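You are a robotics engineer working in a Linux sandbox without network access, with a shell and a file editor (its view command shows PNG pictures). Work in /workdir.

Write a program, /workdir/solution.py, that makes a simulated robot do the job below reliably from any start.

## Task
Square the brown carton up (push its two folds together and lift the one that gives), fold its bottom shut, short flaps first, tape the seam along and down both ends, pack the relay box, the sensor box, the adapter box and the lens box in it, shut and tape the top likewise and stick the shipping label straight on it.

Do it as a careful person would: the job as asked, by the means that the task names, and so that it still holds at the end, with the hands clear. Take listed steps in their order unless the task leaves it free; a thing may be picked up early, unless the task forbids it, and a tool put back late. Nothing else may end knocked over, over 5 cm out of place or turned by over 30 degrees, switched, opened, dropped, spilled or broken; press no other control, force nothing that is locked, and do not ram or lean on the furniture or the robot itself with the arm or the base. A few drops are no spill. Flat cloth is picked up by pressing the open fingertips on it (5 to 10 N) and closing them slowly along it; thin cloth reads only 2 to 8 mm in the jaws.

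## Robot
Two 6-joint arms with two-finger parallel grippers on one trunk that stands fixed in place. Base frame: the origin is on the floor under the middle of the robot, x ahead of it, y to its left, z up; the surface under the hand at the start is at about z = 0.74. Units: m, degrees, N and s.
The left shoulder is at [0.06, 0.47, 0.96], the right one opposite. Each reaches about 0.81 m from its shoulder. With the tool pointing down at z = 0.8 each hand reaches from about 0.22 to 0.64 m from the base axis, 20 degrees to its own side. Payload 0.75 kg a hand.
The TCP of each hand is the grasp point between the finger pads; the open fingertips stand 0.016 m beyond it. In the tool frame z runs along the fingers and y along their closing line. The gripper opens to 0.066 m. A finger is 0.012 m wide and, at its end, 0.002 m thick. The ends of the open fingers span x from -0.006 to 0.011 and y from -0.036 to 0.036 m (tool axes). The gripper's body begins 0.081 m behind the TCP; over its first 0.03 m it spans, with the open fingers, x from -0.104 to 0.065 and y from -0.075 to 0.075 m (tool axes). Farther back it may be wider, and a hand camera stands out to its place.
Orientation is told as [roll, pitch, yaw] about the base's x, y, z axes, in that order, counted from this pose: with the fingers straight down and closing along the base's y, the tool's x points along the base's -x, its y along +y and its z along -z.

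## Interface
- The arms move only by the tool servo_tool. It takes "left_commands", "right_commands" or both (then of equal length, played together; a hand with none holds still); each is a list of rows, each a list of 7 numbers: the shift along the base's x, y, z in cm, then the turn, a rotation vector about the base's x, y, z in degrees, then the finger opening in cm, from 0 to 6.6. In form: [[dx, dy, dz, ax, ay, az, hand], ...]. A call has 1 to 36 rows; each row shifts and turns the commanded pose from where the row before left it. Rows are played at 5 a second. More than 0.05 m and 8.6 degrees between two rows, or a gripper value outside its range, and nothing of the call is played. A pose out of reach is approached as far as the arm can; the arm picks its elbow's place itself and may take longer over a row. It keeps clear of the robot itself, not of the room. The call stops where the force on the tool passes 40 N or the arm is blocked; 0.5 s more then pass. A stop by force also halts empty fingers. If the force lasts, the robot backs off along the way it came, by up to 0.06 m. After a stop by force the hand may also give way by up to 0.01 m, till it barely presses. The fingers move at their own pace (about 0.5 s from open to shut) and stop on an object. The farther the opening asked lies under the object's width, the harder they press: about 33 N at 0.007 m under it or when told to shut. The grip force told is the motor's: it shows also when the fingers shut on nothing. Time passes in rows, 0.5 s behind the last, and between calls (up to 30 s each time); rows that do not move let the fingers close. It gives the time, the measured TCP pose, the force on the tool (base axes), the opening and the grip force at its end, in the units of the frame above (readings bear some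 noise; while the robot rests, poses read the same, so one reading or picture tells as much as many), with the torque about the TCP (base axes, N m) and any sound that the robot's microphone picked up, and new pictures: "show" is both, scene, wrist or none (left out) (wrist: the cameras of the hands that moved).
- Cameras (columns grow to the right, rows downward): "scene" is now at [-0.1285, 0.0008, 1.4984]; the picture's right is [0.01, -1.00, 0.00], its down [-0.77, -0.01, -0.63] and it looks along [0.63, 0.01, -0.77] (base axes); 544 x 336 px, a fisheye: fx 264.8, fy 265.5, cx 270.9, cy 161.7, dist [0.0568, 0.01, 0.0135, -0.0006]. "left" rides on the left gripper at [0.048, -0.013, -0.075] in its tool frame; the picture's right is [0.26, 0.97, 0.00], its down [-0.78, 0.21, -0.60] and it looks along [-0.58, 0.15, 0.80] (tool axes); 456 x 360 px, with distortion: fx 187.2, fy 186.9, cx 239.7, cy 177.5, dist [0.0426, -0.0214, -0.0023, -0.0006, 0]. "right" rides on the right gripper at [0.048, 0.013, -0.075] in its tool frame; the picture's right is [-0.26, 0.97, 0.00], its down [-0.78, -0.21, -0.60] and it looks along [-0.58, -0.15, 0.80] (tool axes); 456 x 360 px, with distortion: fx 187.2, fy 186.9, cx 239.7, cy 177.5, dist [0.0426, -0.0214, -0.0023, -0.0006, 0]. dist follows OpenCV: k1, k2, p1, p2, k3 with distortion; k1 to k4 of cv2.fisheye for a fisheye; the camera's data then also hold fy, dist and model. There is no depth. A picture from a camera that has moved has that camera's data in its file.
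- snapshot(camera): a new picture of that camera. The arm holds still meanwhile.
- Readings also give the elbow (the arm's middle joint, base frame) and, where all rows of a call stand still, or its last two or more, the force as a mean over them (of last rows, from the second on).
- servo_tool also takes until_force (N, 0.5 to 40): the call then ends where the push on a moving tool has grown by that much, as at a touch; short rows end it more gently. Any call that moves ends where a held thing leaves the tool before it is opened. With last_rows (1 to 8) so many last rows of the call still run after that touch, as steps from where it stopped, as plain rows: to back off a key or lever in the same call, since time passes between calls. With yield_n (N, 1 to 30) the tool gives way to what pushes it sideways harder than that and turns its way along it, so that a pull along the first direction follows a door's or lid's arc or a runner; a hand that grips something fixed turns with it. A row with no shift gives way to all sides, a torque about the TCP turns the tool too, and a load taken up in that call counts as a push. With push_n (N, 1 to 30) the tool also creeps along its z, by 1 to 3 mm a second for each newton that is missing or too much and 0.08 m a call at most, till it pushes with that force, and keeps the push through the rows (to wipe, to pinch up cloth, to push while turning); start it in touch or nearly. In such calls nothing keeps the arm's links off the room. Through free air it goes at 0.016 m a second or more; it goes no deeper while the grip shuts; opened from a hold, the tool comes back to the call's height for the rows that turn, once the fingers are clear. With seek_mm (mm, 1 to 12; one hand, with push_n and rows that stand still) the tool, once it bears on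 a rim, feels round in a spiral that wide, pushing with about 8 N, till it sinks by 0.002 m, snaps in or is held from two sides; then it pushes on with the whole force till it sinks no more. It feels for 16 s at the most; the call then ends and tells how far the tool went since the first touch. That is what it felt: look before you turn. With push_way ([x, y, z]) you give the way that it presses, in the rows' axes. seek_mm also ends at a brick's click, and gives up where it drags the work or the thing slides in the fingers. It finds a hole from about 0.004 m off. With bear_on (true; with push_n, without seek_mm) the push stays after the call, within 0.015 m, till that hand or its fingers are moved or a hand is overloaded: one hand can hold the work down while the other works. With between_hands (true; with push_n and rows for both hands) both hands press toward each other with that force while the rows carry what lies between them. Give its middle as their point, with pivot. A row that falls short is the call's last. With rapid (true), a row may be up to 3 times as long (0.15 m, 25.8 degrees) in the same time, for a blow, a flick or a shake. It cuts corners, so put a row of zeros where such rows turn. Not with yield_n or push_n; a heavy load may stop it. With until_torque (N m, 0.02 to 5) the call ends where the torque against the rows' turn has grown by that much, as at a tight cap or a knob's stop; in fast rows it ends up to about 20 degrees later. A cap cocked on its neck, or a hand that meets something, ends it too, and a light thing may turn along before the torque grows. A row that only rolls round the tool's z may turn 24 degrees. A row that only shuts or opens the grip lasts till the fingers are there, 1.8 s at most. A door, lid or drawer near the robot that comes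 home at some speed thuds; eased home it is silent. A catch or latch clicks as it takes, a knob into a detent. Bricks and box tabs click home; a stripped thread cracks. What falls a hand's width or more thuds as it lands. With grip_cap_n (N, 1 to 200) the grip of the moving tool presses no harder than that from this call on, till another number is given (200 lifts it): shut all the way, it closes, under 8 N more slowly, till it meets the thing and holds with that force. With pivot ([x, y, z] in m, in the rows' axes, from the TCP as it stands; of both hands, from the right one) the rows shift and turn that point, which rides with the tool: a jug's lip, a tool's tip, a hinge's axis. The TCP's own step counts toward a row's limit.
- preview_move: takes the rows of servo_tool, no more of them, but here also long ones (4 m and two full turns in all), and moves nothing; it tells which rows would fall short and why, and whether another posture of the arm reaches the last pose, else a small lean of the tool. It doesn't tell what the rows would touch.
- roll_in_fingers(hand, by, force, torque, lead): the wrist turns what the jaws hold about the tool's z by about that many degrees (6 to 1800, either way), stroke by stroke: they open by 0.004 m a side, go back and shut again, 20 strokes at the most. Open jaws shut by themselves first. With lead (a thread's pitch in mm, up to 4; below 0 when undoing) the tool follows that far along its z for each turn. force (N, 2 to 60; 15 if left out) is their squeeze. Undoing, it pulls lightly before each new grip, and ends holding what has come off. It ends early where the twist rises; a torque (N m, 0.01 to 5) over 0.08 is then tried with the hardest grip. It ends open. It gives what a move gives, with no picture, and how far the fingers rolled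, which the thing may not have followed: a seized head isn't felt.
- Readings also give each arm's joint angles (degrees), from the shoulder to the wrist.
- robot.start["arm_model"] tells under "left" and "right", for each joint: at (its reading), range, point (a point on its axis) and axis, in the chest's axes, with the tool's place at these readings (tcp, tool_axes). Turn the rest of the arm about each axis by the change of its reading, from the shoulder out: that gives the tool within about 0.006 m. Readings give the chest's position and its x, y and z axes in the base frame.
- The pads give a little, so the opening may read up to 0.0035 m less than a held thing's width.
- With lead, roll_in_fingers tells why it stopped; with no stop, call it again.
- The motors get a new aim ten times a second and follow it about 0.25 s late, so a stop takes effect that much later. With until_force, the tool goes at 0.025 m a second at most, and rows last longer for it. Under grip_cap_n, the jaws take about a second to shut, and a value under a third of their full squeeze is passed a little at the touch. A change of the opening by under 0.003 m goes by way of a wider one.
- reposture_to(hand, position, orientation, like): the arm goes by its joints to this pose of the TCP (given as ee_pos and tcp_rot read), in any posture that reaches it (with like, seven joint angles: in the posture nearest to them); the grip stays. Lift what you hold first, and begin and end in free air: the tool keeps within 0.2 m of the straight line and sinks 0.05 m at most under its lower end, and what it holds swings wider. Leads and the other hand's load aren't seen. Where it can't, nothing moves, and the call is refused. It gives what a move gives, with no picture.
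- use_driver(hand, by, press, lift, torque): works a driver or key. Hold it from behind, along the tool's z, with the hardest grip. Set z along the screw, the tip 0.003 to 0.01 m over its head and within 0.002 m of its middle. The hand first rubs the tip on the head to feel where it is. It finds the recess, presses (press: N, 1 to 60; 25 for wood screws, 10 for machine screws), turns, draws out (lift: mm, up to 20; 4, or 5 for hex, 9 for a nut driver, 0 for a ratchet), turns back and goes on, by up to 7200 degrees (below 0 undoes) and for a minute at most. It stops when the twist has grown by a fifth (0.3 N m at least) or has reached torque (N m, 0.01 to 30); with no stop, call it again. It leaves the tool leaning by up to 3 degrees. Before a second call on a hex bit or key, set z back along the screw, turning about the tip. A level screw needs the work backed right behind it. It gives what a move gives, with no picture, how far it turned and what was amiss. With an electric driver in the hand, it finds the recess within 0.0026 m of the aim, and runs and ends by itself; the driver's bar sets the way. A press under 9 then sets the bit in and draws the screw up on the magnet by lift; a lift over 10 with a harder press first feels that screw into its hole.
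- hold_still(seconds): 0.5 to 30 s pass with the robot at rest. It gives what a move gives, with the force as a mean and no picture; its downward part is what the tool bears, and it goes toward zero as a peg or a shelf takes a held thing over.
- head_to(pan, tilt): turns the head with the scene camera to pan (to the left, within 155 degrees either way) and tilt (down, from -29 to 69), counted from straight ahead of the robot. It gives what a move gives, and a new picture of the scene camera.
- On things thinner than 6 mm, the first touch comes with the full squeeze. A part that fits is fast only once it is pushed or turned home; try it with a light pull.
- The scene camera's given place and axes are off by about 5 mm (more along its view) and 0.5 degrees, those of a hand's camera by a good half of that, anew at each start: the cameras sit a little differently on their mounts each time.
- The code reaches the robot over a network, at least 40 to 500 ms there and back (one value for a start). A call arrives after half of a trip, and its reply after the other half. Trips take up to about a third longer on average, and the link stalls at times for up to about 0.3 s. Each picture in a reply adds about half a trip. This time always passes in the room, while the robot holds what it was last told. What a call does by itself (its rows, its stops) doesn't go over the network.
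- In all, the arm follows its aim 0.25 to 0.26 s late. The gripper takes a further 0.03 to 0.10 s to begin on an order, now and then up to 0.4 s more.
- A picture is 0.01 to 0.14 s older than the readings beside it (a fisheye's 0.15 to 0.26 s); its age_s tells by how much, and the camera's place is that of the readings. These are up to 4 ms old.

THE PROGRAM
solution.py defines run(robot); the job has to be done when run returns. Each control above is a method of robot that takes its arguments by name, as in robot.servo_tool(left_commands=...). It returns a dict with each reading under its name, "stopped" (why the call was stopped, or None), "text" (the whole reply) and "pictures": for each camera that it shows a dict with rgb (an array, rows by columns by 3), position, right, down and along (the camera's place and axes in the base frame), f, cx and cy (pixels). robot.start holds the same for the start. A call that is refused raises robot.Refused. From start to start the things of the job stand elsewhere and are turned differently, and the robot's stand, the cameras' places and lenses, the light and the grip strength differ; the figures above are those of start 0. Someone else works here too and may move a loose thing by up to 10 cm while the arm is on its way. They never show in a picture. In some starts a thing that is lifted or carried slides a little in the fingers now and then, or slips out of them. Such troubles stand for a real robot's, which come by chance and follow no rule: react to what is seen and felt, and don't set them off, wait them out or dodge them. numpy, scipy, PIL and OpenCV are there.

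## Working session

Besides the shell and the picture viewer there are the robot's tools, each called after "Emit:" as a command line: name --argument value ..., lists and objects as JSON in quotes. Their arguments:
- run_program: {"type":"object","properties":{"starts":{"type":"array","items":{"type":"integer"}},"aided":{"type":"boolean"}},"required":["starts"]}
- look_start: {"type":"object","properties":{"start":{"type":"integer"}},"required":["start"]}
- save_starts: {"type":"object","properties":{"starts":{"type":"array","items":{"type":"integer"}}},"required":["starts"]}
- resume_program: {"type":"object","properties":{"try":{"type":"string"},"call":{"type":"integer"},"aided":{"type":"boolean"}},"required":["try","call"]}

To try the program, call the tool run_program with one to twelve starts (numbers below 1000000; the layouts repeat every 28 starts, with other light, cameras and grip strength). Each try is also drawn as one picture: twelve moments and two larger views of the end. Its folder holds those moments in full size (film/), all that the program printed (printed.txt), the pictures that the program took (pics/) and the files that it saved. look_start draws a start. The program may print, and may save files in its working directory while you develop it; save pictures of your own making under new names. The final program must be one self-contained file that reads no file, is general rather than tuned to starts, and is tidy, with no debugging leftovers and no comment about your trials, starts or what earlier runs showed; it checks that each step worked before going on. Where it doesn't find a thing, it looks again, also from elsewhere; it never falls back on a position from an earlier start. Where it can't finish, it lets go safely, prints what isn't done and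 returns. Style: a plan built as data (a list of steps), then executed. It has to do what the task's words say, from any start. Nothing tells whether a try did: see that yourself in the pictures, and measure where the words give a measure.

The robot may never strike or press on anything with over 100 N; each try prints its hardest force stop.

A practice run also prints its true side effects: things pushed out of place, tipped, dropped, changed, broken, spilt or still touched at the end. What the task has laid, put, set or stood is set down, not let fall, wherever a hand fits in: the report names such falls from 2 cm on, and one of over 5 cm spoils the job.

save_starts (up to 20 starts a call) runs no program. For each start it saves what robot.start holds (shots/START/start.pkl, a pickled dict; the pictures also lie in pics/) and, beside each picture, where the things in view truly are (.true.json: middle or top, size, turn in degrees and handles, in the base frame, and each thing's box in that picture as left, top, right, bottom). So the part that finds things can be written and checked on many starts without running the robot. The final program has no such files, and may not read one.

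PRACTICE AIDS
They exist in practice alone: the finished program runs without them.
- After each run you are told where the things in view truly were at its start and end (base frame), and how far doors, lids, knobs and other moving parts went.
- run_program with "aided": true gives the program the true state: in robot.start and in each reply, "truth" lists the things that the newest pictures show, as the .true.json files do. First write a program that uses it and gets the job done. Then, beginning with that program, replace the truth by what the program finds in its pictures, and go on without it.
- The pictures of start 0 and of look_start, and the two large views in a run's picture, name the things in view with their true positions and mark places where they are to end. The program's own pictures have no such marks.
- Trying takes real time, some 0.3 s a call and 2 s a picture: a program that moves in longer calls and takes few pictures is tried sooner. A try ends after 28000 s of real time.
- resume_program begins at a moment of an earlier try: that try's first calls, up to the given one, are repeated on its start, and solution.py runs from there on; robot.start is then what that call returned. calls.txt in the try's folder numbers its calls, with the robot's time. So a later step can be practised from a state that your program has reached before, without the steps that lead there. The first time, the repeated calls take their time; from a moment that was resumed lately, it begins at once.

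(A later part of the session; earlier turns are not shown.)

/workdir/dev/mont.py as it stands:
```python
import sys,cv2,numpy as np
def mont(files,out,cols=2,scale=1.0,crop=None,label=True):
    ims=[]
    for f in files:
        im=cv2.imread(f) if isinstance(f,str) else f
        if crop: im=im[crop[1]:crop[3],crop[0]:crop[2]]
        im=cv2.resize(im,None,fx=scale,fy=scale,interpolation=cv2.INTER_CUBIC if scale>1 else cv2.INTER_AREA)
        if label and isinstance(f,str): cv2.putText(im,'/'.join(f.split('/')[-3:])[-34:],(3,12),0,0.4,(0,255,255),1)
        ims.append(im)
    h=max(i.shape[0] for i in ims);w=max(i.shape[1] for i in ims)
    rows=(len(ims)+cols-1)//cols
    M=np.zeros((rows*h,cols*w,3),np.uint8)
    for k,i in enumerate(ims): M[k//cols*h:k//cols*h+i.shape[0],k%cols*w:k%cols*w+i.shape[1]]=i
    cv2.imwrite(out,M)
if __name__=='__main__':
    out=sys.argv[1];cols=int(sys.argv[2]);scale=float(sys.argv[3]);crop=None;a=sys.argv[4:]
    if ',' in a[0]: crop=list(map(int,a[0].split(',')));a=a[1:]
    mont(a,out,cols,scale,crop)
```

```bash
cd /workdir; cat src/f_carton.py
```

```text
# ---------------------------------------------------------------- squaring and turning the carton

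def fingertips(T, hand, y, z, lean):
    """The pose in which a hand, leaning outward, has the inner edge of its fingertips at a point beside T."""
    out = Y * SIDE[hand]
    return T @ pose([0, y, z], axes(-Z * cos(lean) - out * sin(lean), x=out)) @ pose([0.0085, 0, 0])


def hover_over_flat(job, T, y):
    for hand in HANDS:
        job.travel(hand, fingertips(T, hand, y * SIDE[hand], 0.08, 20), grip=0.028)


def squaring_cost(job, places):
    """How ill each place suits the flat carton: it should be near, with room for itself and the fingers at its folds."""
    points = [(x, y * HALF_FLAT, 0.005) for x in np.linspace(-0.125, 0.125, 13) for y in (-1, 1)]
    points += [(x, y, 0.005) for y in np.linspace(-HALF_FLAT, HALF_FLAT, 13) for x in (-0.126, 0.126)]
    for hand, lean in (("left", 14), ("right", 32)):
        T = fingertips(np.eye(4), hand, SIDE[hand] * (HALF_FLAT + 0.006), 0.017 * sin(lean), lean)
        points += list(at(T, finger_corners(0.028)))
    spots = np.array([at(T, points) for T in places])
    gaps = np.min([thing.distance(spots) for thing in job.things if thing is not job.carton], 0).min(1)
    x, y, yaw = np.array([(*T[:2, 3], yaw_of(T)) for T in places]).T
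    return 10 * np.maximum(0, 0.008 - gaps) + 0.7 * abs(x - 0.385) + 0.5 * abs(y + 0.05) + 0.002 * abs(yaw)


def slide_flat(job):
    """Slides the flat carton under the fingertips of both hands to where there is room at its folds."""
    def touch(T, up, force=0, **more):
        return leg(left=fingertips(T, "left", 0.1, 0.014 + up, 20), right=fingertips(T, "right", -0.1, 0.016 + up, 20),
                   left_push=-force * Z, right_push=-force * Z, **more)

    places = [level(*place) for place in itertools.product(np.arange(0.345, 0.42, 0.01), np.arange(-0.16, 0, 0.004),
                                                           range(-12, 13, 4))]
    costs = squaring_cost(job, places)
    goal = aim = places[np.argmin(costs)]
    for _ in range(3):
        if squaring_cost(job, [job.carton.T])[0] < costs.min() + 0.025:
            return
        start = job.approach(job.carton, lambda T: hover_over_flat(job, T, 0.1))
        job.go(touch(start, 0.012), touch(start, 0, 3, rows=3),
               *[touch(between(start, aim, s), 0, 3, step=0.01) for s in (0.25, 0.5, 0.75, 1)],
               touch(aim, 0, rows=2), touch(aim, 0.06))
        short = goal[:3, 3] - job.find(job.carton)[:3, 3]
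        aim = shifted(goal, np.clip(short, -0.004, 0.004))
    expect(near(job.carton.T, goal, 0.02, 8), "the flat carton does not slide")


def at_folds(T, angle, leans, force=0, gap=0.0, up=0.0, slid=0.0, radius=WIDTH, step=0.008, rows=1):
    """A leg that takes the fingertips to the two folds of the carton, opened by an angle and slid to the right.

    While the carton is flat they rest on the table, so the lean of a hand sets the height at which it meets its fold.
    As the left wall rises, the left hand climbs it, to keep its body off the wall's top.
    """
    left, right = (0.017 * sin(lean) - 0.001 + up for lean in leans)
    climb = np.interp(angle, [35, 60, 85], [0, 0.004, 0.03])
    if angle > 2:
        right = CARD + radius * sin(angle) + up
    if leans[1] < 25:
        right = max(right, 0.0095)
    down = 2 * Z * (force > 0)
    return leg(step, rows,
               left=fingertips(T, "left", HALF_FLAT + gap - slid - climb * cos(angle) / sin(angle), left + climb, leans[0]),
               right=fingertips(T, "right", HALF_FLAT - LENGTH - slid - radius * cos(angle) - gap, right, leans[1]),
               left_push=-force * T[:3, 1] - down * (angle < 25),
               right_push=force * T[:3, 1] - down * (angle <= 2 and leans[1] >= 25))


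def has_opened(job, T, angle, closer):
    """Whether the carton has opened where its right fold was lifted as for this angle and the hands came so much closer.

    It may instead have slipped down, or have tipped up as a whole; then its folds are as far apart as before.
    """
    view, counts = job.look("scene"), []
    for opening, lifted in ((2, 0), (2, 1), (angle / 2, 1), (angle, 1)):
        tilt = lifted * (angle - opening) * WIDTH / (LENGTH + WIDTH)
        frame = pose(HALF_FLAT * Y, rot(X, -tilt)) @ pose(-HALF_FLAT * Y)
        counts.append(locate(view, flat_carton(opening, frame), T, 0.012, 3).count)
    note("opening", counts, round(closer, 4), truth("c left wall", "now"))  #D
    return max(counts[2:]) > max(counts[0], counts[1] * (closer < 0.0065))


def inner_edge(arm, T):
    """Where the inner edge of a hand's fingertips is, from T."""
    return at(inv(T) @ arm.now, [-0.0085, 0, 0])


def span(job, T):
    return inner_edge(job.left, T)[1] - inner_edge(job.right, T)[1]


def open_flat(job, lean, force):
    """Pushes the two folds together and lifts the right one. Gives the carton's pose if it gave, else lowers it again."""
    slide_flat(job)
    T, leans = job.approach(job.carton, lambda T: hover_over_flat(job, T, HALF_FLAT)), (12, lean)
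    try:
        job.go(at_folds(T, 2, leans, gap=0.006, up=0.03, step=0.03), at_folds(T, 2, leans, gap=0.006, step=0.01),
               at_folds(T, 2, leans, gap=0.003, rows=2), at_folds(T, 2, leans, force, rows=4))
        grips(job, T)  #D
        flat = span(job, T)
        job.go(at_folds(T, 6, leans, force, step=0.004), at_folds(T, 11, leans, force, radius=0.149, step=0.004),
               at_folds(T, 22, (12, min(lean, 24)), force - 2, radius=0.149))
        grips(job, T)  #D
        if has_opened(job, T, 22, flat - span(job, T)):
            return T
        job.go(at_folds(T, 3, leans, force / 2))
    except Trouble as trouble:
        print(f"The folds could not be pushed together: {trouble}.")
    job.go(at_folds(T, 2, leans, gap=0.005, up=0.002, rows=2), at_folds(T, 2, leans, gap=0.005, up=0.07, step=0.03))
    job.find(job.carton)
    return None


# The swing of the walls: their angle, the hands' leans, their force, the share of the slide, the right hand's radius.
SWING = [(31, (14, 20), 8, 0, 0.148), (40, (18, 20), 6, 0.1, 0.149), (50, (24, 18), 4, 0.4, 0.15),
         (60, (30, 15), 3, 0.7, 0.151), (70, (37, 12), 3, 1, 0.151), (80, (44, 10), 2, 1, 0.149),
         (86, (46, 10), 2, 1, 0.144), (93, (48, 10), 1, 1, 0.141)]


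def take_up_again(job):
    """Puts the fingertips back to the folds of a carton that has fallen back half open. Gives its pose."""
    carton, opening = job.carton, job.carton.opening

    def hover(T):
        for hand in HANDS:
            job.travel(hand, at_folds(T, opening, (14, 20), gap=0.012, up=0.06)[hand], grip=0.028)

    T = job.approach(carton, hover)
    job.insist(at_folds(T, opening, (14, 20), gap=0.008, step=0.015), at_folds(T, opening, (14, 20), 7, rows=4))
    return T


def find_opening(job):
    """Looks how far the walls have stayed up."""
    job.park(*HANDS)
    carton, view = job.carton, job.look("scene")
    fits = {opening: locate(view, flat_carton(opening), carton.T, 0.1, 15) for opening in (2, 12, 20, 28, 36, 46, 58)}
    carton.opening = max(fits, key=lambda opening: fits[opening].count * fits[opening].quality)
    carton.T, carton.shape = fits[carton.opening].T, flat_carton(carton.opening)
    note("opening found", carton.opening, show(carton.T), flaps_now())  #D


def swing_upright(job, T, slide):
    """Raises the walls between both hands, till the right fingertips bear down in the notch of the upper fold."""
    def swing(entries, higher=0.0):
        for angle, leans, force, share, radius in entries:
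            job.insist(at_folds(T, angle, leans, force, slid=share * slide, radius=radius + higher * (angle < 83)))
            grips(job, T)  #D

    low = [entry for entry in SWING[:3] if entry[0] > job.carton.opening]
    job.carton.opening = 90
    swing(low)
    for higher in (0, 0.0015, 0.003):
        swing(SWING[3:], higher)
        if inner_edge(job.right, T)[2] > WIDTH:
            return
        note("NOT SEATED")  #D
        swing(SWING[-2:2:-1])
    swing(SWING[2::-1])
    raise Trouble("the fingers slip off the upper fold")


def square_up(job):
    """Opens the flat carton and swings its walls past upright, so that they stay square."""
    carton = job.carton
    if carton.opening > 2:
        find_opening(job)
    if carton.opening > 2:
        T = take_up_again(job)
    else:
        ways = ((31, 13.5), (30, 12.5), (33, 13), (28, 14), (15, 14), (34, 12), (18, 12), (31, 15))
        T = next((T for T in (open_flat(job, *way) for way in ways) if T is not None), None)
        expect(T is not None, "the fold does not give")
        job.middle = T[1, 3]
    slide = np.clip(0.08 + T[1, 3] - job.middle, 0, 0.11)

    def fold(angle, radius):
        return fingertips(T, "right", HALF_FLAT - LENGTH - slide - radius * cos(angle), CARD + radius * sin(angle), 10)

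    swing_upright(job, T, slide)
    left = job.left.goal
    job.go(leg(left=shifted(left, T[:3, :3] @ [0, 0.06, 0.05])), leg(left=shifted(left, T[:3, :3] @ [0, 0.13, 0.17])))
    job.look("scene"); note("  93:", flaps_now())  #D
    for angles in ((100, 110), (120, 130, 134)):
        job.insist(*[leg(0.008, right=fold(angle, 0.142)) for angle in angles])
    job.wait(10)
    job.go(*[leg(0.015, right=fold(angle, 0.146)) for angle in (130, 120, 110, 100, 90)], leg(right=fold(90, 0.2)))
    shape = carton_shape(ON_SIDE, STRAIGHT, STRAIGHT)
    fit = locate(job.look("scene"), shape, T @ pose([0, HALF_FLAT - LENGTH / 2 - slide, 0]), 0.03, 8, on_table(lean=5))
    seen(carton, fit); note("  lean", round(fit.lean, 1))  #D
    expect(fit.quality > 0.6 and abs(fit.lean) < 14, "the carton does not stay square")
    carton.T = fit.T
    carton.become(ON_SIDE, STRAIGHT, STRAIGHT)


def carry(job, goal, angle, hold, closing, tilts, lifts, stage):
    """Squeezes the carton between both hands at its short walls, turns it away from the robot and sets it down.

    The hands hold at a point of its tube's axis, their fingers closing along the given line.
    They tilt against the turn, so that the wrists can follow. The carton ends in the given stage.
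    """
    carton, stance = job.carton, job.carton.stance[:3, :3]
    corners = np.vstack([body.corners for body in carton_shape(np.eye(4), carton.lower, carton.upper)])

    def hands(start, s, lift, gap):
        T = between(start, goal, s) @ pose(R=rot(Y, angle * s) @ stance)
        T[2, 3] += TABLE + lift - at(T, corners)[:, 2].min()
        tilt, aims = np.interp(s, [0, 1], tilts), {}
        for hand, side in SIDE.items():
            R = axes(rot(closing, tilt * side) @ (-side * Y), y=closing * side)
            edge = 0.006 * R[:, 0] * np.sign(R[1, 0] * side) * min(1, abs(tilt) / 5)
            aims[hand] = T @ pose(hold + side * (HALF_LENGTH + max(gap, -0.001)) * Y + edge, R)
            aims[hand + "_push"] = -side * T[:3, 1] * (9.5 if gap < 0 else 0)
        return aims

    def hover(T):
        for hand, grip in (("left", 0.045), ("right", 0)):
            job.travel(hand, shifted(hands(T, 0, 0, 0.03)[hand], 0.08 * Z), grip=grip)

    T = job.approach(carton, hover)
    job.go(leg(**hands(T, 0, 0, 0.025)), leg(0.01, **hands(T, 0, 0, 0.003)), leg(rows=4, **hands(T, 0, 0, -1)))
    shares = np.linspace(0, 1, max(angle // 10, 8) + 1)
    job.go(*[leg(0.015 if s == 0 else 0.03, **hands(T, s, np.interp(s, [0, 0.5, 1], lifts), -1)) for s in shares])
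    carton.T = goal
    carton.become(*stage)
    with contextlib.suppress(Stopped):
        job.go(leg(0.015, **hands(T, 1, min(0.008, lifts[2]), -1)), leg(0.005, **hands(T, 1, -0.001, -1)))
    job.insist(leg(rows=3, **hands(T, 1, 0, 0.004)), leg(**hands(T, 1, 0.01, 0.035)), leg(**hands(T, 1, 0.12, 0.05)))


def set_straight(job, goal):
    """Shifts the standing carton to its place, if it is well off it."""
    carton = job.carton
    for _ in range(2):
        if near(job.find(carton), goal, 0.02, 8):
            return
        note("SET STRAIGHT")  #D
        carry(job, goal, 0, 0.033 * Z, X, (68, 68), (0.002,) * 3, (carton.stance, carton.lower, carton.upper))
    expect(near(job.find(carton), goal, 0.03, 12), "the carton does not come to its place")


def stand_bottom_up(job, place):
    if job.carton.stance is ON_SIDE:
        carry(job, place, 90, -0.015 * Z, Z, (30, 0), (0.015, 0.015, 0.015), (ON_FLAPS, STRAIGHT, STRAIGHT))
    set_straight(job, place)


def turn_upright(job, place):
    if job.carton.stance is ON_FLAPS:
        carry(job, place, 180, -0.028 * Z, X, (42, -42), (0.03, 0.08, 0.03), (UPRIGHT, SHUT, STRAIGHT))
    set_straight(job, place)


# ---------------------------------------------------------------- the flaps

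def on_flap(hinge, angle, radius, off):
    """A point off the outside of a flap that has turned inward by an angle about a hinge, given from the middle."""
    out = unit(hinge * np.array([1, 1, 0]))
    return hinge + radius * (Z * cos(angle) - out * sin(angle)) + off * (out * cos(angle) + Z * sin(angle))


def reached(job, within, *hands):
    return all(near(job.arms[hand].now, job.arms[hand].goal, within, 8) for hand in hands)


def spread_long_flaps(job, start=0):
    """Bends both long flaps outward, from this angle at the most, so that they leave room for a hand."""
    def hands(angle, off, up=0.0):
        return {hand: job.carton.hinges @ pose(on_flap(-side * WIDTH / 2 * X, angle, 0.052, off) + [0, side * start / 1500, up],
                                               axes([0, -0.55 * side, -0.83], x=-side * Y))
                for hand, side in SIDE.items()}

    def hover(_):
        for hand in HANDS:
            job.travel(hand, hands(start, -0.022, 0.09)[hand], grip=0)

    job.approach(job.carton, hover)
    job.go(leg(**hands(start, -0.022)), leg(0.008, **hands(start, -0.0055)),
           *[leg(**hands(angle, -0.0055)) for angle in np.arange(start - 9.4, -76, -9.4)])
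    expect(reached(job, 0.025, *HANDS), "the long flaps do not bend outward")
    job.go(leg(**hands(-50, -0.0055)), leg(**hands(-25, -0.015)), leg(**hands(-20, -0.03)), leg(**hands(-20, -0.03, 0.08)))
    job.carton.flaps(-30, job.carton.upper[1])
    job.park(*HANDS)
    job.find(job.carton)


def fold_short_flaps(job, beyond):
    """Bends both short flaps in, well past level, and holds them so that they stay nearly shut."""
    def hands(angle, off=0.0055, up=0.0):
        lean = np.interp(angle, [0, 90, beyond], [25, 15, 3])
        return {hand: job.carton.hinges @ pose(on_flap(side * LENGTH / 2 * Y - CARD * Z, angle, 0.036, off) + up * Z,
                                               rot(X, -side * lean) @ DOWN) for hand, side in SIDE.items()}

    def hover(_):
        for hand in HANDS:
            job.travel(hand, hands(0, 0.035, 0.06)[hand], grip=0)

    job.approach(job.carton, hover)
    job.go(leg(**hands(0, 0.03)), leg(0.01, **hands(0, 0.008)), *[leg(**hands(a)) for a in range(10, 91, 10)],
           *[leg(**hands(angle, 0.004)) for angle in np.linspace(90, beyond, 7)[1:]])
    expect(reached(job, 0.02, *HANDS), "the short flaps do not bend in")
    job.wait(6)
    job.go(*[leg(**hands(angle)) for angle in (beyond - 20, 105, 90)], leg(**hands(90, 0.11)))
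    job.carton.flaps(job.carton.upper[0], 76)


def over_seam(carton, y, up):
    """The pose in which the left hand has one finger over each long flap."""
    turn = min(0, 8 - wrap(yaw_of(carton.T), 180))
    return carton.top @ pose([0, y, up], rot(Z, turn) @ rot(X, -42) @ rot(Z, -90) @ DOWN)


def steady(job, y):
    """The left hand holds the long flaps, and the carton, down."""
    carton = job.carton
    job.go(leg(left=over_seam(carton, y, 0.05), left_grip=OPEN), leg(left=over_seam(carton, y, 0.01)),
           leg(rows=3, left=over_seam(carton, y, 0.004), left_push=-8 * Z))
    job.left.carry(carton)


def fold_long_flaps(job):
    """Shuts the long flaps over the short ones; the left hand ends holding them down.

    The right hand keeps the short flaps down while the left pinches the far flap and rolls it in.
    Then the right pushes the near flap shut, which takes the far one along.
    """
    carton = job.carton
    if job.left.holds is carton:
        job.find(carton)
        return
    if carton.upper[0] > 0:
        spread_long_flaps(job, 47)
    rest = carton.upper[0]

    def pinch(angle, y=0.087):
        return carton.hinges @ pose([WIDTH / 2, y, 0], rot(Y, -angle)) @ pose([CARD / 2, 0, 0.052], axes(-Y, x=Z))

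    def holder(z, x=-0.008):
        return carton.hinges @ pose([x, 0, z], DOWN)

    def pusher(angle, off=None, up=0.0, tilt=None):
        tilt = np.interp(angle, [-30, 0, 50, 90], [6, 27, 35, 28]) if tilt is None else tilt
        point = on_flap(-WIDTH / 2 * X, angle, 0.06 - 0.013 * angle / 90, off or 0.008 - 0.003 * angle / 90)
        return carton.hinges @ pose(point + [0, 0.035, up], rot(Y, -tilt)) @ pose(0.031 * X, rot(X, 35) @ rot(Z, 90) @ DOWN)

    def hover(_):
        job.travel("left", shifted(pinch(rest, 0.17), 0.01 * Z), grip=0.05)
        job.travel("right", within_reach(job.right, holder(0.11)), grip=OPEN)

    job.approach(carton, hover)
    job.go(leg(left=pinch(rest, 0.15), right=holder(0.085)), leg(left=pinch(rest), right=holder(0.03)),
           leg(0.01, right=holder(-0.018)), leg(rows=4, left_grip=0))
    expect(0.001 < job.left.gap < 0.008, "the far flap is not between the fingers")
    carton.flaps(25, carton.upper[1])
    job.insist(*[leg(rows=2 if a == rest else 1, left=pinch(a), left_push=-4 * Z) for a in np.linspace(rest, 54, 11)])
    job.insist(leg(rows=3, right=holder(-0.012, -0.01), right_grip=0.035), leg(0.02, right=holder(0.05, -0.018)),
               leg(right=within_reach(job.right, holder(0.095, -0.022))))
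    job.go(leg(right=pusher(rest, 0.025, 0.05), right_grip=0.06, left=pinch(66), left_push=-4 * Z),
           leg(right=pusher(rest, 0.025)))
    job.insist(leg(0.01, right=pusher(rest)), *[leg(right=pusher(angle)) for angle in np.linspace(rest, 90, 12)[1:]])
    job.go(leg(rows=2, left_grip=0.012, left_push=0 * Z), leg(0.015, left=pinch(66, 0.14)),
           leg(right=pusher(90, tilt=0), right_push=-6 * Z))
    expect(reached(job, 0.018, "right"), "the long flaps do not shut")
    job.go(leg(left=shifted(job.left.goal, 0.04 * Z), left_grip=OPEN))
    steady(job, 0.085)
    carton.flaps(*SHUT)
    note("  steady", np.round(apart(job.left.now, job.left.goal), 4))  #D
    job.go(leg(right=shifted(job.right.goal, 0.08 * Z - 0.06 * Y)))
    job.park("right")
    job.find(carton)
```

```bash
cd /workdir; cat src/g_tape.py; cat dev/make.sh dev/harness.py dev/replay.py dev/s.sh dev/l.sh dev/ed.py
```

```text
# ---------------------------------------------------------------- the tape gun

GUN_WEIGHT = 2.8
GUN_BALLS = np.array([[-0.005, 0.005, 0, 0.028], [-0.045, 0.02, 0, 0.035], [-0.1055, 0.06, 0, 0.056], [-0.27, 0.033, 0, 0.025]])


def on_handle(pitch, x=-0.181, z=-0.016):
    """The pose of the right hand on the gun's handle."""
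    return pose([x, 0.032, z], rot(Y, -pitch) @ rot(Z, 180) @ DOWN)


def on_its_nose(place, angle, pitch=None, **grip):
    """The same where the gun has been raised by an angle about its nose, pivoting between the fingertips."""
    raised = turned(place, at(place, [0.012, 0, -0.029]), place[:3, 1], angle)
    return raised @ on_handle(5 + angle if pitch is None else pitch, **grip)


def hold_gun(job, grip, weight=GUN_WEIGHT):
    """Notes the pose of the hand on the gun."""
    job.gun_grip, gun = grip, inv(grip)
    balls = np.c_[at(gun, GUN_BALLS[:, :3]), GUN_BALLS[:, 3]]
    job.right.carry(job.gun, balls, weight, at(gun, [-0.11, 0.04, 0]), gun[:3, 3])


def has_gun(job):
    return job.right.holds is job.gun and 0.017 < job.right.gap < 0.028


def grip_pitch(job):
    return np.degrees(np.arctan2(job.gun_grip[0, 2], job.gun_grip[0, 0]))


def check_gun(job):
    """Looks how the gun sits in the fingers."""
    expect(has_gun(job), "the tape gun is not in the fingers")
    view, spread = job.look("right"), [0.01, 0.0015, 0.006, 1.5, 4, 1.5, 0, 0]
    usual = pose([-0.181, 0.033, -0.012], on_handle(51)[:3, :3])
    fits = [Fit([view], job.gun.shape, job.right.now @ inv(grip), spread, 30, None, grip[:3, 3])
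            for grip in (usual, job.gun_grip)]
    best = max(fits, key=lambda fit: fit.count)
    held(job, best)  #D
    expect(best.quality > 0.4, "the tape gun does not sit in the fingers as it should")
    hold_gun(job, inv(best.T) @ job.right.now)


def take_gun(job):
    """Grips the handle lightly and raises the gun on its nose, till the handle's end bears on the gripper."""
    job.right.carry()
    job.find(job.gun)
    place = job.approach(job.gun, lambda T: job.travel("right", shifted(on_its_nose(T, 0), 0.055 * Z), grip=0.045))
    job.go(leg(right=shifted(on_its_nose(place, 0), 0.05 * Z)), leg(0.02, right=on_its_nose(place, 0)),
           leg(rows=4, right_grip=0.019))
    note("  light gap", job.right.gap, job.readings["right_gripper_force"])  #D
    expect(0.02 < job.right.gap < 0.028, "the tape gun's handle was missed")
    job.gun_place = place if job.gun_place is None else job.gun_place
    hold_gun(job, on_handle(52), GUN_WEIGHT / 2)
    job.go(*[leg(0.02, right=on_its_nose(place, 45 * s, 5 + 50 * s)) for s in np.linspace(0, 1, 8)[1:]],
           leg(rows=3, right_grip=0))
    hold_gun(job, on_handle(52))
    job.lift(0.1, "right")
    check_gun(job)


def lay_gun_down(job):
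    """Sets the gun's nose down where it came from and lowers the handle."""
    def raised(angle, up=0.0):
        return shifted(on_its_nose(job.gun_place, angle, x=job.gun_grip[0, 3] - 0.004, z=job.gun_grip[2, 3]), up * Z)

    job.travel("right", raised(47, 0.1))
    check_gun(job)
    steepest = np.clip(grip_pitch(job) - 4, 10, 48)
    job.go(leg(right=raised(steepest, 0.02)), leg(0.006, right=raised(steepest)))
    job.right.weight /= 2
    job.gun.T = job.gun_place
    job.go(*[leg(right=raised(angle)) for angle in np.linspace(steepest, 0, 8)[1:]])
    job.right.carry()
    job.go(leg(rows=3, right_grip=0.045), leg(right=raised(0, 0.1)))


def put_gun_back(job):
    def in_place():
        job.right.carry()
        job.park("right")
        middle = pose([-0.14, 0.05, 0])
        return near(job.find(job.gun) @ middle, job.gun_place @ middle, 0.03, 18)

    if not has_gun(job):
        if in_place():
            return
        take_gun(job)
    lay_gun_down(job)
    expect(in_place(), "the tape gun does not lie in its place")


def ready_gun(job):
    """Has the gun sit well in the right hand, by a new grip if need be."""
    def sits_well():
        return grip_pitch(job) > 43 and -0.2 < job.gun_grip[0, 3] and job.gun_grip[2, 3] < -0.002

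    for _ in range(3):
        if not has_gun(job):
            take_gun(job)
        if sits_well():
            return
        note("REGRIP")  #D
        lay_gun_down(job)
    raise Trouble("the tape gun does not sit in the fingers as it should")


def gun_over(y, z, lean):
    """The gun with its roller at a point over the seam, its handle leaning back to the right."""
    return pose([0, y, z], rot(X, lean) @ np.column_stack([-Z, -Y, -X]))


def lay_strip(job):
    """Lays tape up the carton's right end and along the seam, and cuts it beyond the left end."""
    carton, wall = job.carton, -HALF_LENGTH - 0.012
    ready_gun(job)

    def roller(y, z, lean, inward=0.0, down=0.0, brace=None, **more):
        top = carton.top
        if brace is not None:
            more.update(left_push=-brace * Z - 0.3 * inward * top[:3, 1])
        return leg(right=top @ gun_over(y, z, lean) @ job.gun_grip, right_push=inward * top[:3, 1] - down * Z, **more)

    def hover(_):
        if job.left.holds is None:
            job.travel("left", over_seam(carton, 0.078, 0.06), grip=OPEN)
        job.travel("right", carton.top @ gun_over(-0.19, 0.02, 40) @ job.gun_grip)

    job.approach(carton, hover)
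    if job.left.holds is None:
        steady(job, 0.078)
    job.go(roller(-0.17, -0.02, 52), roller(-0.145, -0.036, 60))
    check_gun(job)
    job.go(roller(-0.135, -0.038, 60, brace=14), roller(wall, -0.038, 60, step=0.007))
    probe(job, "wall")  #D
    stuck = job.heard("rip")
    for z, force in ((-0.038, 7), (-0.038, 9), (-0.034, 10), (-0.029, 11), (-0.024, 12)):
        job.go(roller(wall, z, 60, force, brace=14, rows=3))
        probe(job, "press")  #D
        stuck = stuck or job.heard("rip")
        if stuck:
            break
    expect(stuck, "the tape does not take on the carton's end")
    job.go(roller(wall, z, 60, force + 1, rows=2), roller(wall, -0.002, 63, force + 1, step=0.005),
           roller(wall, 0.021, 57, force - 2, step=0.005), roller(-0.115, 0.029, 50, rows=2),
           roller(-0.108, 0.028, 3, brace=10, rows=3))
    unbroken = not job.heard("snap")
    check_gun(job)
    job.go(roller(-0.102, 0.014, 0, rows=3), roller(-0.102, 0.013, 0, down=5.5, rows=3),
           roller(-0.03, 0.013, 0, down=5.5, step=0.012), roller(0, 0.013, 2, down=5.5, step=0.012))
    probe(job, "middle")  #D
    expect(job.heard("rip"), "no tape runs off along the seam")
    unbroken = unbroken and not job.heard("snap")
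    job.left.carry()
    job.go(leg(left=shifted(job.left.goal, 0.03 * Z + 0.02 * Y)))
    job.travel("left", pose([0.29, 0.26, carton.top[2, 3] + 0.05], axes([0.1, -0.55, -0.83], y=X)))
    for force in (5, 7, 9):
        job.go(roller(0.085, 0.013, 14, down=force, step=0.015), roller(0.106, 0.013, 16, down=force, step=0.007),
               roller(0.107, 0.013, 16, down=force, rows=2), roller(0.118, 0.013, 20, step=0.006),
               roller(0.145, 0.013, 20, step=0.01))
        job.go(roller(0.15, -0.016, 18, step=0.006))
        if not job.heard("snap"):
            job.go(roller(0.149, -0.03, 14, step=0.004))
        if job.heard("snap"):
            break
        note("NOT CUT")  #D
        job.go(roller(0.15, 0.025, 16), roller(0.08, 0.022, 14))
    expect(job.heard("snap"), "the tape is not cut")
    job.go(roller(0.165, 0, 18), roller(0.16, 0.05, 25), roller(-0.16, 0.06, 20))
    expect(unbroken, "the tape has skipped a piece")


def check_tape(job):
    """Looks at the seam and at the right end, where the tape is of a stronger brown than the card beside it."""
    def taped(view, points):
        on, beside = ([np.mean([sample(view.saturation, view.project(at(top, points + x * X))) for x in xs], 0)
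                       for xs in ((-0.01, 0, 0.01), (-0.05, -0.042, 0.042, 0.05))])
        note("  tape", (100 * (on - np.median(beside))).round().astype(int).tolist(), round(float(np.median(beside)), 2))  #D
        return np.all(on > np.median(beside) + 0.06)

    job.find(job.carton)
    top = job.carton.top
    expect(taped(job.look("scene"), np.linspace(-0.095 * Y, 0.095 * Y, 15)), "the tape leaves a part of the seam bare")
    end = -HALF_LENGTH * Y
    job.travel("right", eye_pose("right", at(top, end + [-0.02, -0.15, 0.09]), at(top, end + [0.03, 0, -0.04]), 0), grip=OPEN)
    expect(taped(job.look("right"), end - np.linspace(0.01 * Z, 0.042 * Z, 5)), "the tape does not run down the end")


def tape_seam(job):
    lay_strip(job)
    expect(attempt(job, put_gun_back), "the tape gun cannot be put back")
    check_tape(job)


def spin(job, quarter, place):
    """Turns the carton a quarter round to the left, with the fingertips at two opposite corners.

    The first quarter takes the seam from across the robot to along it, the second one takes it on to across.
    """
    carton = job.carton
    half = (HALF_WIDTH, HALF_LENGTH) if quarter == 1 else (HALF_LENGTH, HALF_WIDTH)
    goal = level(*place, carton.top[2, 3])

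    def start():
        yaw = wrap(yaw_of(carton.T) - 90 * (quarter - 1) - 60, 180) + 60
        return level(*carton.T[:2, 3], yaw, carton.top[2, 3])

    def hands(share, gap, z=-0.03):
        T = between(start(), goal, share)
        s = np.clip((yaw_of(T) - 12) / 90, 0, 1)
        leans = {"left": rot(X, 25 * s - 35) @ rot(Y, 8 + 17 * s), "right": rot(X, 30 * s - 32) @ rot(Y, 12 + 18 * s)}
        return {hand: T @ pose(R=rot(Z, 90 - 90 * side)) @ pose([half[0] + gap, half[1] - 0.028, z], leans[hand])
                @ pose([0.0085, 0, 0], axes(-Z, x=X)) for hand, side in SIDE.items()}

    def hover(_):
        for hand in HANDS:
            job.travel(hand, hands(0, 0.02, 0.05)[hand], grip=0)

    job.find(carton)
    job.approach(carton, hover)
    steps = int(max(20, yaw_of(goal) - yaw_of(start())) / 5)
    job.go(leg(**hands(0, 0.02)), leg(0.008, **hands(0, 0.003)))
    job.insist(*[leg(**hands(share, 0)) for share in np.linspace(0, 1, steps + 1)[1:]])
    job.go(leg(0.01, **hands(1, 0.02)), leg(**hands(1, 0.02, 0.05)))
    carton.T = level(*place[:2], place[2] - 3 - 90 * (quarter - 1))
    job.park(*HANDS)
    job.find(carton)
    expect(near(start(), goal, 0.03, 12), "the carton did not turn")


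cd /workdir
if [ "$1" = final ]; then cat src/*.py | grep -v '#D$' > solution.py; else cat src/*.py dev/harness.py "$@" > solution.py; fi
python3 -m py_compile solution.py

import json,pickle,time
np.set_printoptions(precision=4,suppress=True,linewidth=220)
_log=[];_said=set();REC=[]
def note(*a,once=0):
    n=REC[0].n if REC else 0
    if once:
        if (a[:2],n) in _said: return
        _said.add((a[:2],n))
    if not _log: _log.append(open('log.txt','w'))
    print(f'#{n}',*a,file=_log[0],flush=True)
def show(T): return '(%.1f %.1f %.1f y%.1f)'%(*(T[:3,3]*1000),yaw_of(T))
STD=('stops so far','taken','clock','left_','right_','chest','head pan','left joints','right joints','truth')
class Rec:
    def __init__(s,robot):
        s._r=robot;s.Refused=robot.Refused;s._f=open('rec.pkl','wb');s.start=robot.start;s.n=0;s.truth={};s.clock=0;REC.append(s)
        pickle.dump(dict(s.start),s._f)
    def __getattr__(s,name):
        def call(**kw):
            r=dict(getattr(s._r,name)(**kw));s.n+=1;s.clock=r.get('clock',s.clock)
            if name=='snapshot': s.truth={t['name'].replace('brown carton','c').strip():t for t in r.get('truth',[])}
            x=[l[:150] for l in r['text'].split('\n') if l and not l.startswith(STD) and l!='heard: rip']
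            if x: note('  !',x)
            pickle.dump((name,kw,r),s._f);s._f.flush();return r
        return call
def truth(n,k): return REC[0].truth.get(n,{}).get(k) if REC else None
def begin(words): note('==',words,'t=%.0f'%REC[0].clock,time.strftime('%X'))
def flaps_now(): return ' '.join(f"{''.join(w[0] for w in n.split()[1:3])}:{t['now']:.0f}" for n,t in sorted(REC[0].truth.items()) if 'now' in t and n.startswith('c '))
def seen(thing,fit):
    T=REC[0].truth;e=''
    if thing.name=='carton':
        t=T.get('c inside')
        if t and thing.stance is not None: e='err '+str(np.round((fit.T[:2,3]-t['top'][:2]-(thing.stance is ON_SIDE)*.045*fit.T[:2,0])*1000))+' %.0f'%wrap(yaw_of(fit.T)-t['yaw'],90)
        e+=' '+flaps_now()
    else:
        t=T.get({'tape gun':'red tape gun','label':'shipping label'}.get(thing.name,thing.name))
        if t: e='err '+str(np.round((at(fit.T,[-.1415,.0495,0] if thing.name=='tape gun' else [0,0,0])[:2]-t['centre'][:2])*1000))+' %.0f'%wrap(yaw_of(fit.T)-t['yaw'],90)
    note('  see',thing.name,show(fit.T),'q%.2f n%d'%(fit.quality,fit.count),e)
def held(job,fit):
    K=inv(fit.T)@job.right.now;t=REC[0].truth.get('red tape gun')
    note('  held',(K[:3,3]*1000).round(),'g%.0f tw%.1f'%(np.degrees(np.arctan2(K[0,2],K[0,0])),np.degrees(np.arcsin(K[0,1]))),'q%.2f'%fit.quality,'gap%.1f'%(job.right.gap*1000),t and ((at(fit.T,[-.1415,.0495,0])-t['centre'])*1000).round())
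def probe(job,tag):
    e=at(inv(job.carton.top)@job.right.now,job.right.contact);note('  ',tag,(e*1000).round(),job.sounds)
def grips(job,T): note('  grips',*[str((at(inv(T)@a.now,[-.0085,0,0])*1000).round(1))+'F%.0f'%np.linalg.norm(job.readings[h+'_wrist_force']) for h,a in job.arms.items()])
def tape_seen(job):
    v=job.look('scene');ys=np.arange(-.099,.1,.011)
    note('  tape',''.join(str(min(9,int(10*v.share('tape',at(job.carton.top,[(x,y,0) for x in(-.012,0,.012)]))))) for y in ys),'beside %.1f'%v.share('tape',at(job.carton.top,[(x,y,0) for x in(-.05,.05) for y in ys])))
def flaps_seen(job):
    v=job.look('left');note('  flaps',[[round(v.share('card',at(job.carton.hinges,[on_flap(s*WIDTH/2*X,a,r,0)+y*Y for r in(.055,.068) for y in(-.09,-.06,-.03)])),1) for a in(-30,0,25,45)] for s in(-1,1)])
def ends_seen(job):
    for h,s in SIDE.items():
        tg=at(job.carton.top,[0,s*HALF_LENGTH,-.04]);eye=at(job.carton.top,[-.02,s*(HALF_LENGTH+.15),.09])
        job.travel(h,eye_pose(h,eye,tg,0),grip=OPEN);v=job.look(h)
        note('  end',h,''.join(str(min(9,int(10*v.share('tape',at(job.carton.top,[(x,s*HALF_LENGTH,z) for x in(-.012,0,.012)]))))) for z in np.arange(-.006,-.1,-.006)))
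    job.park(*HANDS)
def in_hand(job,name):
    job.look('left');t=REC[0].truth.get(name+' box')
    if t: note('  in hand',(at(inv(job.left.now),t['centre'])*1000).round(),'gap%.1f'%(job.left.gap*1000))
def packed(job,name):
    job.look('left');note('  packed',*[(n[0],(at(inv(job.carton.T),t['centre'])*1000).round().tolist(),round(wrap(t['yaw']-yaw_of(job.carton.T),90))) for n,t in REC[0].truth.items() if n.endswith('box') and n[:-4]==name])
import builtins
def print(*a,**k):
    if 'file' in k: builtins.print(*a,**k)
    elif str(a[0]).startswith(('Failed','The carton is packed')): builtins.print(*a)
    else: note('  SAID',*a)
_run=run
def run(robot): _run(Rec(robot));note('END t=%.0f'%REC[0].clock,time.strftime('%X'))
"""replay.py SOLUTION RUN FROM TO [hook.py]: runs a program on recorded replies; prints now-goal after each move"""
import os,sys,pickle,numpy as np
sol,run,A,B=sys.argv[1],sys.argv[2],int(sys.argv[3]),int(sys.argv[4])
f=open(f'/workdir/runs/{run}/rec.pkl','rb');src=open('/workdir/'+sol).read();hook=open(sys.argv[5]).read() if sys.argv[5:] else ''
os.makedirs('/tmp/rp'+run,exist_ok=True);os.chdir('/tmp/rp'+run)
G={};exec(compile(src,sol,'exec'),G);P=print;globals().update(G);print=P
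class Done(BaseException): pass
class Fake:
    Refused=KeyError;n=0
    def __init__(s): s.start=pickle.load(f)
    def __getattr__(s,name):
        def call(**kw):
            Fake.n+=1
            if Fake.n>B: raise Done
            n,k,r=pickle.load(f);assert n==name,(Fake.n,n,name);Fake.kw=kw;return r
        return call
_t=Rig.take
def report(s,r):
    if 'pictures' in r and 'camera' in Fake.kw: return
    print(Fake.n,*[f"{h[0]} {(a.now[:3,3]*1e3).round().astype(int).tolist()} err{((a.now-a.goal)[:3,3]*1e3).round().astype(int).tolist()} {apart(a.now,a.goal)[1]:.0f}d q5={a.q[4]:.0f}" for h,a in s.arms.items() if h+'_commands' in Fake.kw or Fake.kw.get('hand')==h],'STOP'*bool(r['stopped']))
def take(s,r):
    _t(s,r)
    if Fake.n>=A: report(s,r)
    return r
Rig.take=take
exec(hook)
try: G['run'](Fake())
except Done: pass
# s.sh RUN: summary of all starts
for d in /workdir/runs/$1_*; do echo "--- $d"; awk '/ == /{h=$0;next} /TROUBLE|MOVED|SAID|look again|IK|resync|END|stopped|thud|out of reach|slip|NOT CUT|NOT SEATED|REGRIP/{if(h)print h;h="";print}' $d/log.txt | sed 's/ (the readings are.*//; s/the force on the tool passed its limit/F/' | cut -c1-150; done
# l.sh RUN START [from pattern]: log of a run
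sed -n "/${3:-== square}/,\$p" /workdir/runs/$1_start$2/log.txt | grep -v ' route .* 0\.0[0-9]* \[' | sed 's/ (the readings are.*//; s/the force on the tool passed its limit/F/' | cut -c1-${W:-150}
def sub(f,a,b,n=1):
    f='/workdir/'+f;s=open(f).read();assert a in s,(f,a);open(f,'w').write(s.replace(a,b) if n==0 else s.replace(a,b,n))
def cut(f,a,b,new):
    """replaces from the start of a up to the start of b"""
    f='/workdir/'+f;s=open(f).read();i=s.index(a);j=s.index(b,i+1) if b else len(s);open(f,'w').write(s[:i]+new+s[j:])
```

```bash
cd /workdir; W=170 sh dev/l.sh 051 30 'make room' | head -50; W=170 sh dev/l.sh 051 35 'draw the lens' | head -40; cat /tmp/dr.py; cat dev/lib.py
```

```text
#426 == make room for the label t=1019 20:42:10
#429   see carton (384.0 -45.2 740.0 y19.0) q0.96 n137 err [-4. -2.] -1 bb:90 bt:90 bw:88 fb:90 ft:90 rb:90 rt:90 rw:92
#431   see carton (336.0 85.2 740.0 y20.4) q0.96 n131 err [-3. -2.] -1 bb:90 bt:90 bw:88 fb:90 ft:90 lt:90 rb:90 rt:90 rw:92
#431 == take the label t=1032 20:42:27
#432   see label (646.9 -131.8 815.0 y18.3) q0.78 n24 err [-4. -6.] 0
#434   see label (645.4 -132.9 815.0 y17.0) q0.97 n75 err [-6. -7.] -1
#434   pitch 35 [np.float64(-0.027), np.float64(-0.016), np.float64(-0.006), np.float64(0.005), 0.012]
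#435   ! ['stopped in row 9 (right hand): F at 40 N
#435 TROUBLE stopped in row 9 (right hand): F at 40 N
#435   SAID Trouble: stopped in row 9 (right hand): F at 40 N.
#439   see label (643.7 -132.8 815.0 y15.8) q0.89 n66 err [-6. -6.] -2
#440   trim right [-0.8 -0.1 -4.8]
#441   see label (643.9 -133.4 815.0 y16.9) q0.97 n75 err [-6. -6.] -1
#441   pitch 35 [np.float64(-0.027), np.float64(-0.016), np.float64(-0.006), np.float64(0.005), 0.012]
#442   ! ['stopped in row 10 (right hand): F at 40 N
#442 TROUBLE stopped in row 10 (right hand): F at 40 N
#442   SAID Trouble: stopped in row 10 (right hand): F at 40 N.
#446   see label (644.0 -132.8 815.0 y16.2) q0.95 n72 err [-6. -7.] -2
#447   trim right [-0.7 -0.2 -5. ]
#448   see label (644.0 -133.2 815.0 y17.2) q0.97 n75 err [-6. -7.] -1
#448   pitch 35 [np.float64(-0.027), np.float64(-0.016), np.float64(-0.006), np.float64(0.005), 0.012]
#449   ! ['stopped in row 10 (right hand): F at 40 N
#449 TROUBLE stopped in row 10 (right hand): F at 40 N
#449   SAID Trouble: stopped in row 10 (right hand): F at 40 N.
#449 IK left 0.0223 [ 14.  -3.  44.  29. 124. -12.]
#452 IK left 0.0938 [ 11.   4.  23.  39. 124.  -2.]
#454 END t=1071 20:43:22
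#260 == draw the lens box near t=695 20:35:55
#261   see lens box (597.9 226.3 740.0 y-20.4) q0.89 n25 err [-1. -4.] 3
#261   ways [(0.058, 60, -12, 24), (0.043, 120, 12, 12), (0.042, 300, -12, -24)]
#262   trim left [-0.7 -2.3 -4.2]
#265   see lens box (598.0 228.9 740.0 y-22.6) q0.89 n196 err [-1. -1.] 0
#265   draw (598.0 228.9 740.0 y-22.6) (340.0 190.0 740.0 y-0.0)
#268   see lens box (344.0 187.6 740.0 y0.2) q0.90 n122 err [-2. -0.] 0
#268 == pack the adapter box t=713 20:36:17
#269   see adapter box (617.4 81.9 740.0 y-76.8) q0.44 n18 err [-5. -0.] -3
#269   ways [(0.04, 180, 48, 36), (0.035, 0, -48, -36), (0.034, 210, 36, 36)]
#270   trim left [ 0.9 -0.1 -5.2]
#273   see adapter box (619.8 81.5 740.0 y-73.5) q0.79 n130 err [-2. -1.] 0
#273   draw (619.8 81.5 740.0 y-73.5) (460.0 190.0 740.0 y-76.8)
#276   see adapter box (627.1 95.4 740.0 y-137.1) q0.32 n33 err [ 37. -33.] 16
#276 look again for adapter box
#280   see adapter box (619.5 150.9 740.0 y-62.2) q0.39 n16 err [29. 23.] 1
#282   see adapter box (612.1 116.1 740.0 y-21.5) q0.39 n25 err [ 22. -12.] 41
#282 TROUBLE the adapter box is not to be seen as it should be
#282   SAID Trouble: the adapter box is not to be seen as it should be.
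#285   see adapter box (616.9 130.6 740.0 y13.1) q0.40 n17 err [27.  3.] -14
#285 look again for adapter box
#288   see adapter box (619.0 150.8 740.0 y-62.6) q0.37 n15 err [29. 23.] 0
#290   see adapter box (611.8 115.7 740.0 y-21.9) q0.38 n24 err [ 22. -12.] 41
#290 TROUBLE the adapter box is not to be seen as it should be
#290   SAID Trouble: the adapter box is not to be seen as it should be.
#293   see adapter box (617.1 130.9 740.0 y-165.6) q0.44 n19 err [27.  3.] -13
#293 look again for adapter box
#296   see adapter box (617.0 130.4 740.0 y-166.6) q0.42 n18 err [27.  2.] -14
#298   see adapter box (610.6 109.4 740.0 y-42.5) q0.41 n24 err [ 21. -19.] 20
#298 TROUBLE the adapter box is not to be seen as it should be
#298   SAID Trouble: the adapter box is not to be seen as it should be.
#302 END t=794 20:37:54
exec(open('/workdir/dev/lib.py').read())
import re
for run in sorted(glob.glob('/workdir/runs/05[01]_*')):
    L=open(run+'/log.txt').read().split('\n');R=None
    for i,l in enumerate(L):
        if '  draw (' in l:
            nx=next(x for x in L[i:] if ' see ' in x)
            if 'adapter' not in nx: continue
            R=R or recs(run.split('/')[-1]+'/../'+run.split('/')[-1]) if 0 else R
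            if R is None:
                f=open(run+'/rec.pkl','rb');R=[]
                while True:
                    try: R.append(pickle.load(f))
                    except EOFError: break
            k=int(l.split()[0][1:]);A=Arm('left',R[0]);A.read(next(x[2] for x in R[k:0:-1] if 'left_tcp_rot' in x[2]))
            v=[float(x) for x in re.findall(r'-?\d+\.\d',l)];w=[float(x) for x in re.findall(r'-?\d+\.\d',nx)]
            done=np.hypot(w[0]-v[0],w[1]-v[1])/np.hypot(v[4]-v[0],v[5]-v[1])
            # posture at contact
            q,m=A.ik(shifted(A.now,-.035*Z),A.q)
            way=[x for x in L[:i] if 'ways' in x][-1].split('ways')[1][:24]
            print(run[-11:],way,q.round(),'st%.3f'%A.stretch(A.fk(q)),'done %.2f'%done,[x for x in R[k+1][2]['text'].split('\n') if 'reach' in x][:1])
print(A.range)
import json,pickle,glob,sys,time,os
def note(*a,**k): print(*a)
for f in sorted(glob.glob('/workdir/src/*.py')): exec(compile(open(f).read(),f,'exec'))
sys.path.insert(0,'/workdir/dev')
from mont import mont
np.set_printoptions(precision=4,suppress=True,linewidth=200)
def loadv(f,white=None):
    c=json.load(open(f[:-4]+'.json')); c['rgb']=cv2.imread(f)[:,:,::-1].copy(); v=View(c); v.balance(v.table_colour() if white is None else white); return v
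def canvas(v,s=2): return cv2.resize(v.rgb[:,:,::-1].astype(np.uint8),None,fx=s,fy=s,interpolation=cv2.INTER_CUBIC)
def dots(im,uv,col,s=2,r=1):
    for p in np.reshape(uv,(-1,2)):
        if np.abs(p).max()<5000: cv2.circle(im,(int((p[0]+.5)*s*8-4),int((p[1]+.5)*s*8-4)),int(r*8),col,-1,cv2.LINE_AA,3)
def draw(im,fit,s=2,k=0,r=1):
    rim,e=fit.rims[k],fit.edges[k];uv=rim.pixels(fit.full)[0];ok=np.zeros(len(uv),bool);ok[e[0]]=np.abs(rim.misses(e,fit.full)-fit.x[8])<.8
    dots(im,uv[ok],(0,255,0),s,r);dots(im,uv[~ok],(255,0,255),s,r)
def recs(run):
    f=open(sorted(glob.glob(f'/workdir/runs/{run}*'))[0]+'/rec.pkl','rb');out=[]
    while True:
        try: out.append(pickle.load(f))
        except EOFError: return out
def show(T): return '(%.1f %.1f %.1f y%.1f)'%(*(T[:3,3]*1000),yaw_of(T))
class Player:
    """a rig that only reads what a run recorded"""
    Refused=KeyError
    def __init__(s,run): s.R=recs(run);s.start=s.R[0];s.k=0
    def snapshot(s,camera): return s.R[s.k][2]
def shots_of(run,upto=None):
    P=Player(run);rig=Rig(P);out=[]
    for k in range(1,upto or len(P.R)):
        P.k=k;n,kw,r=P.R[k]
        if n=='snapshot':
            c=kw['camera'];v=rig.look(c);out.append((c,rig.arms[c].q if c in HANDS else None,v))
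        else: rig.take(r)
    return rig,out,P
def rig22(run):
    """rig for old runs on start 22 with the calibration of 041"""
    if not os.path.exists('/tmp/c22.pkl'):
        rig,S,P=shots_of('041_start22');adjust(rig,S[:-1],locate(S[0][2],flat_carton(),level(.4,-.05,0),.16,45).T)
        pickle.dump((rig.mounts,{h:a.offset for h,a in rig.arms.items()},rig.whites),open('/tmp/c22.pkl','wb'))
    m,o,w=pickle.load(open('/tmp/c22.pkl','rb'));P=Player(run);rig=Rig(P);rig.mounts=m;rig.whites=w
    for h in HANDS: rig.arms[h].offset=o[h]
    return rig,P
def view_at(rig,P,k):
    for j in range(max(1,k-6),k): rig.readings.update(P.R[j][2])
    P.k=k;return rig.look(P.R[k][1]['camera'])
def truth_at(P,k): return {t['name'].replace('brown carton','c').strip():t for t in P.R[k][2].get('truth',[])}
```

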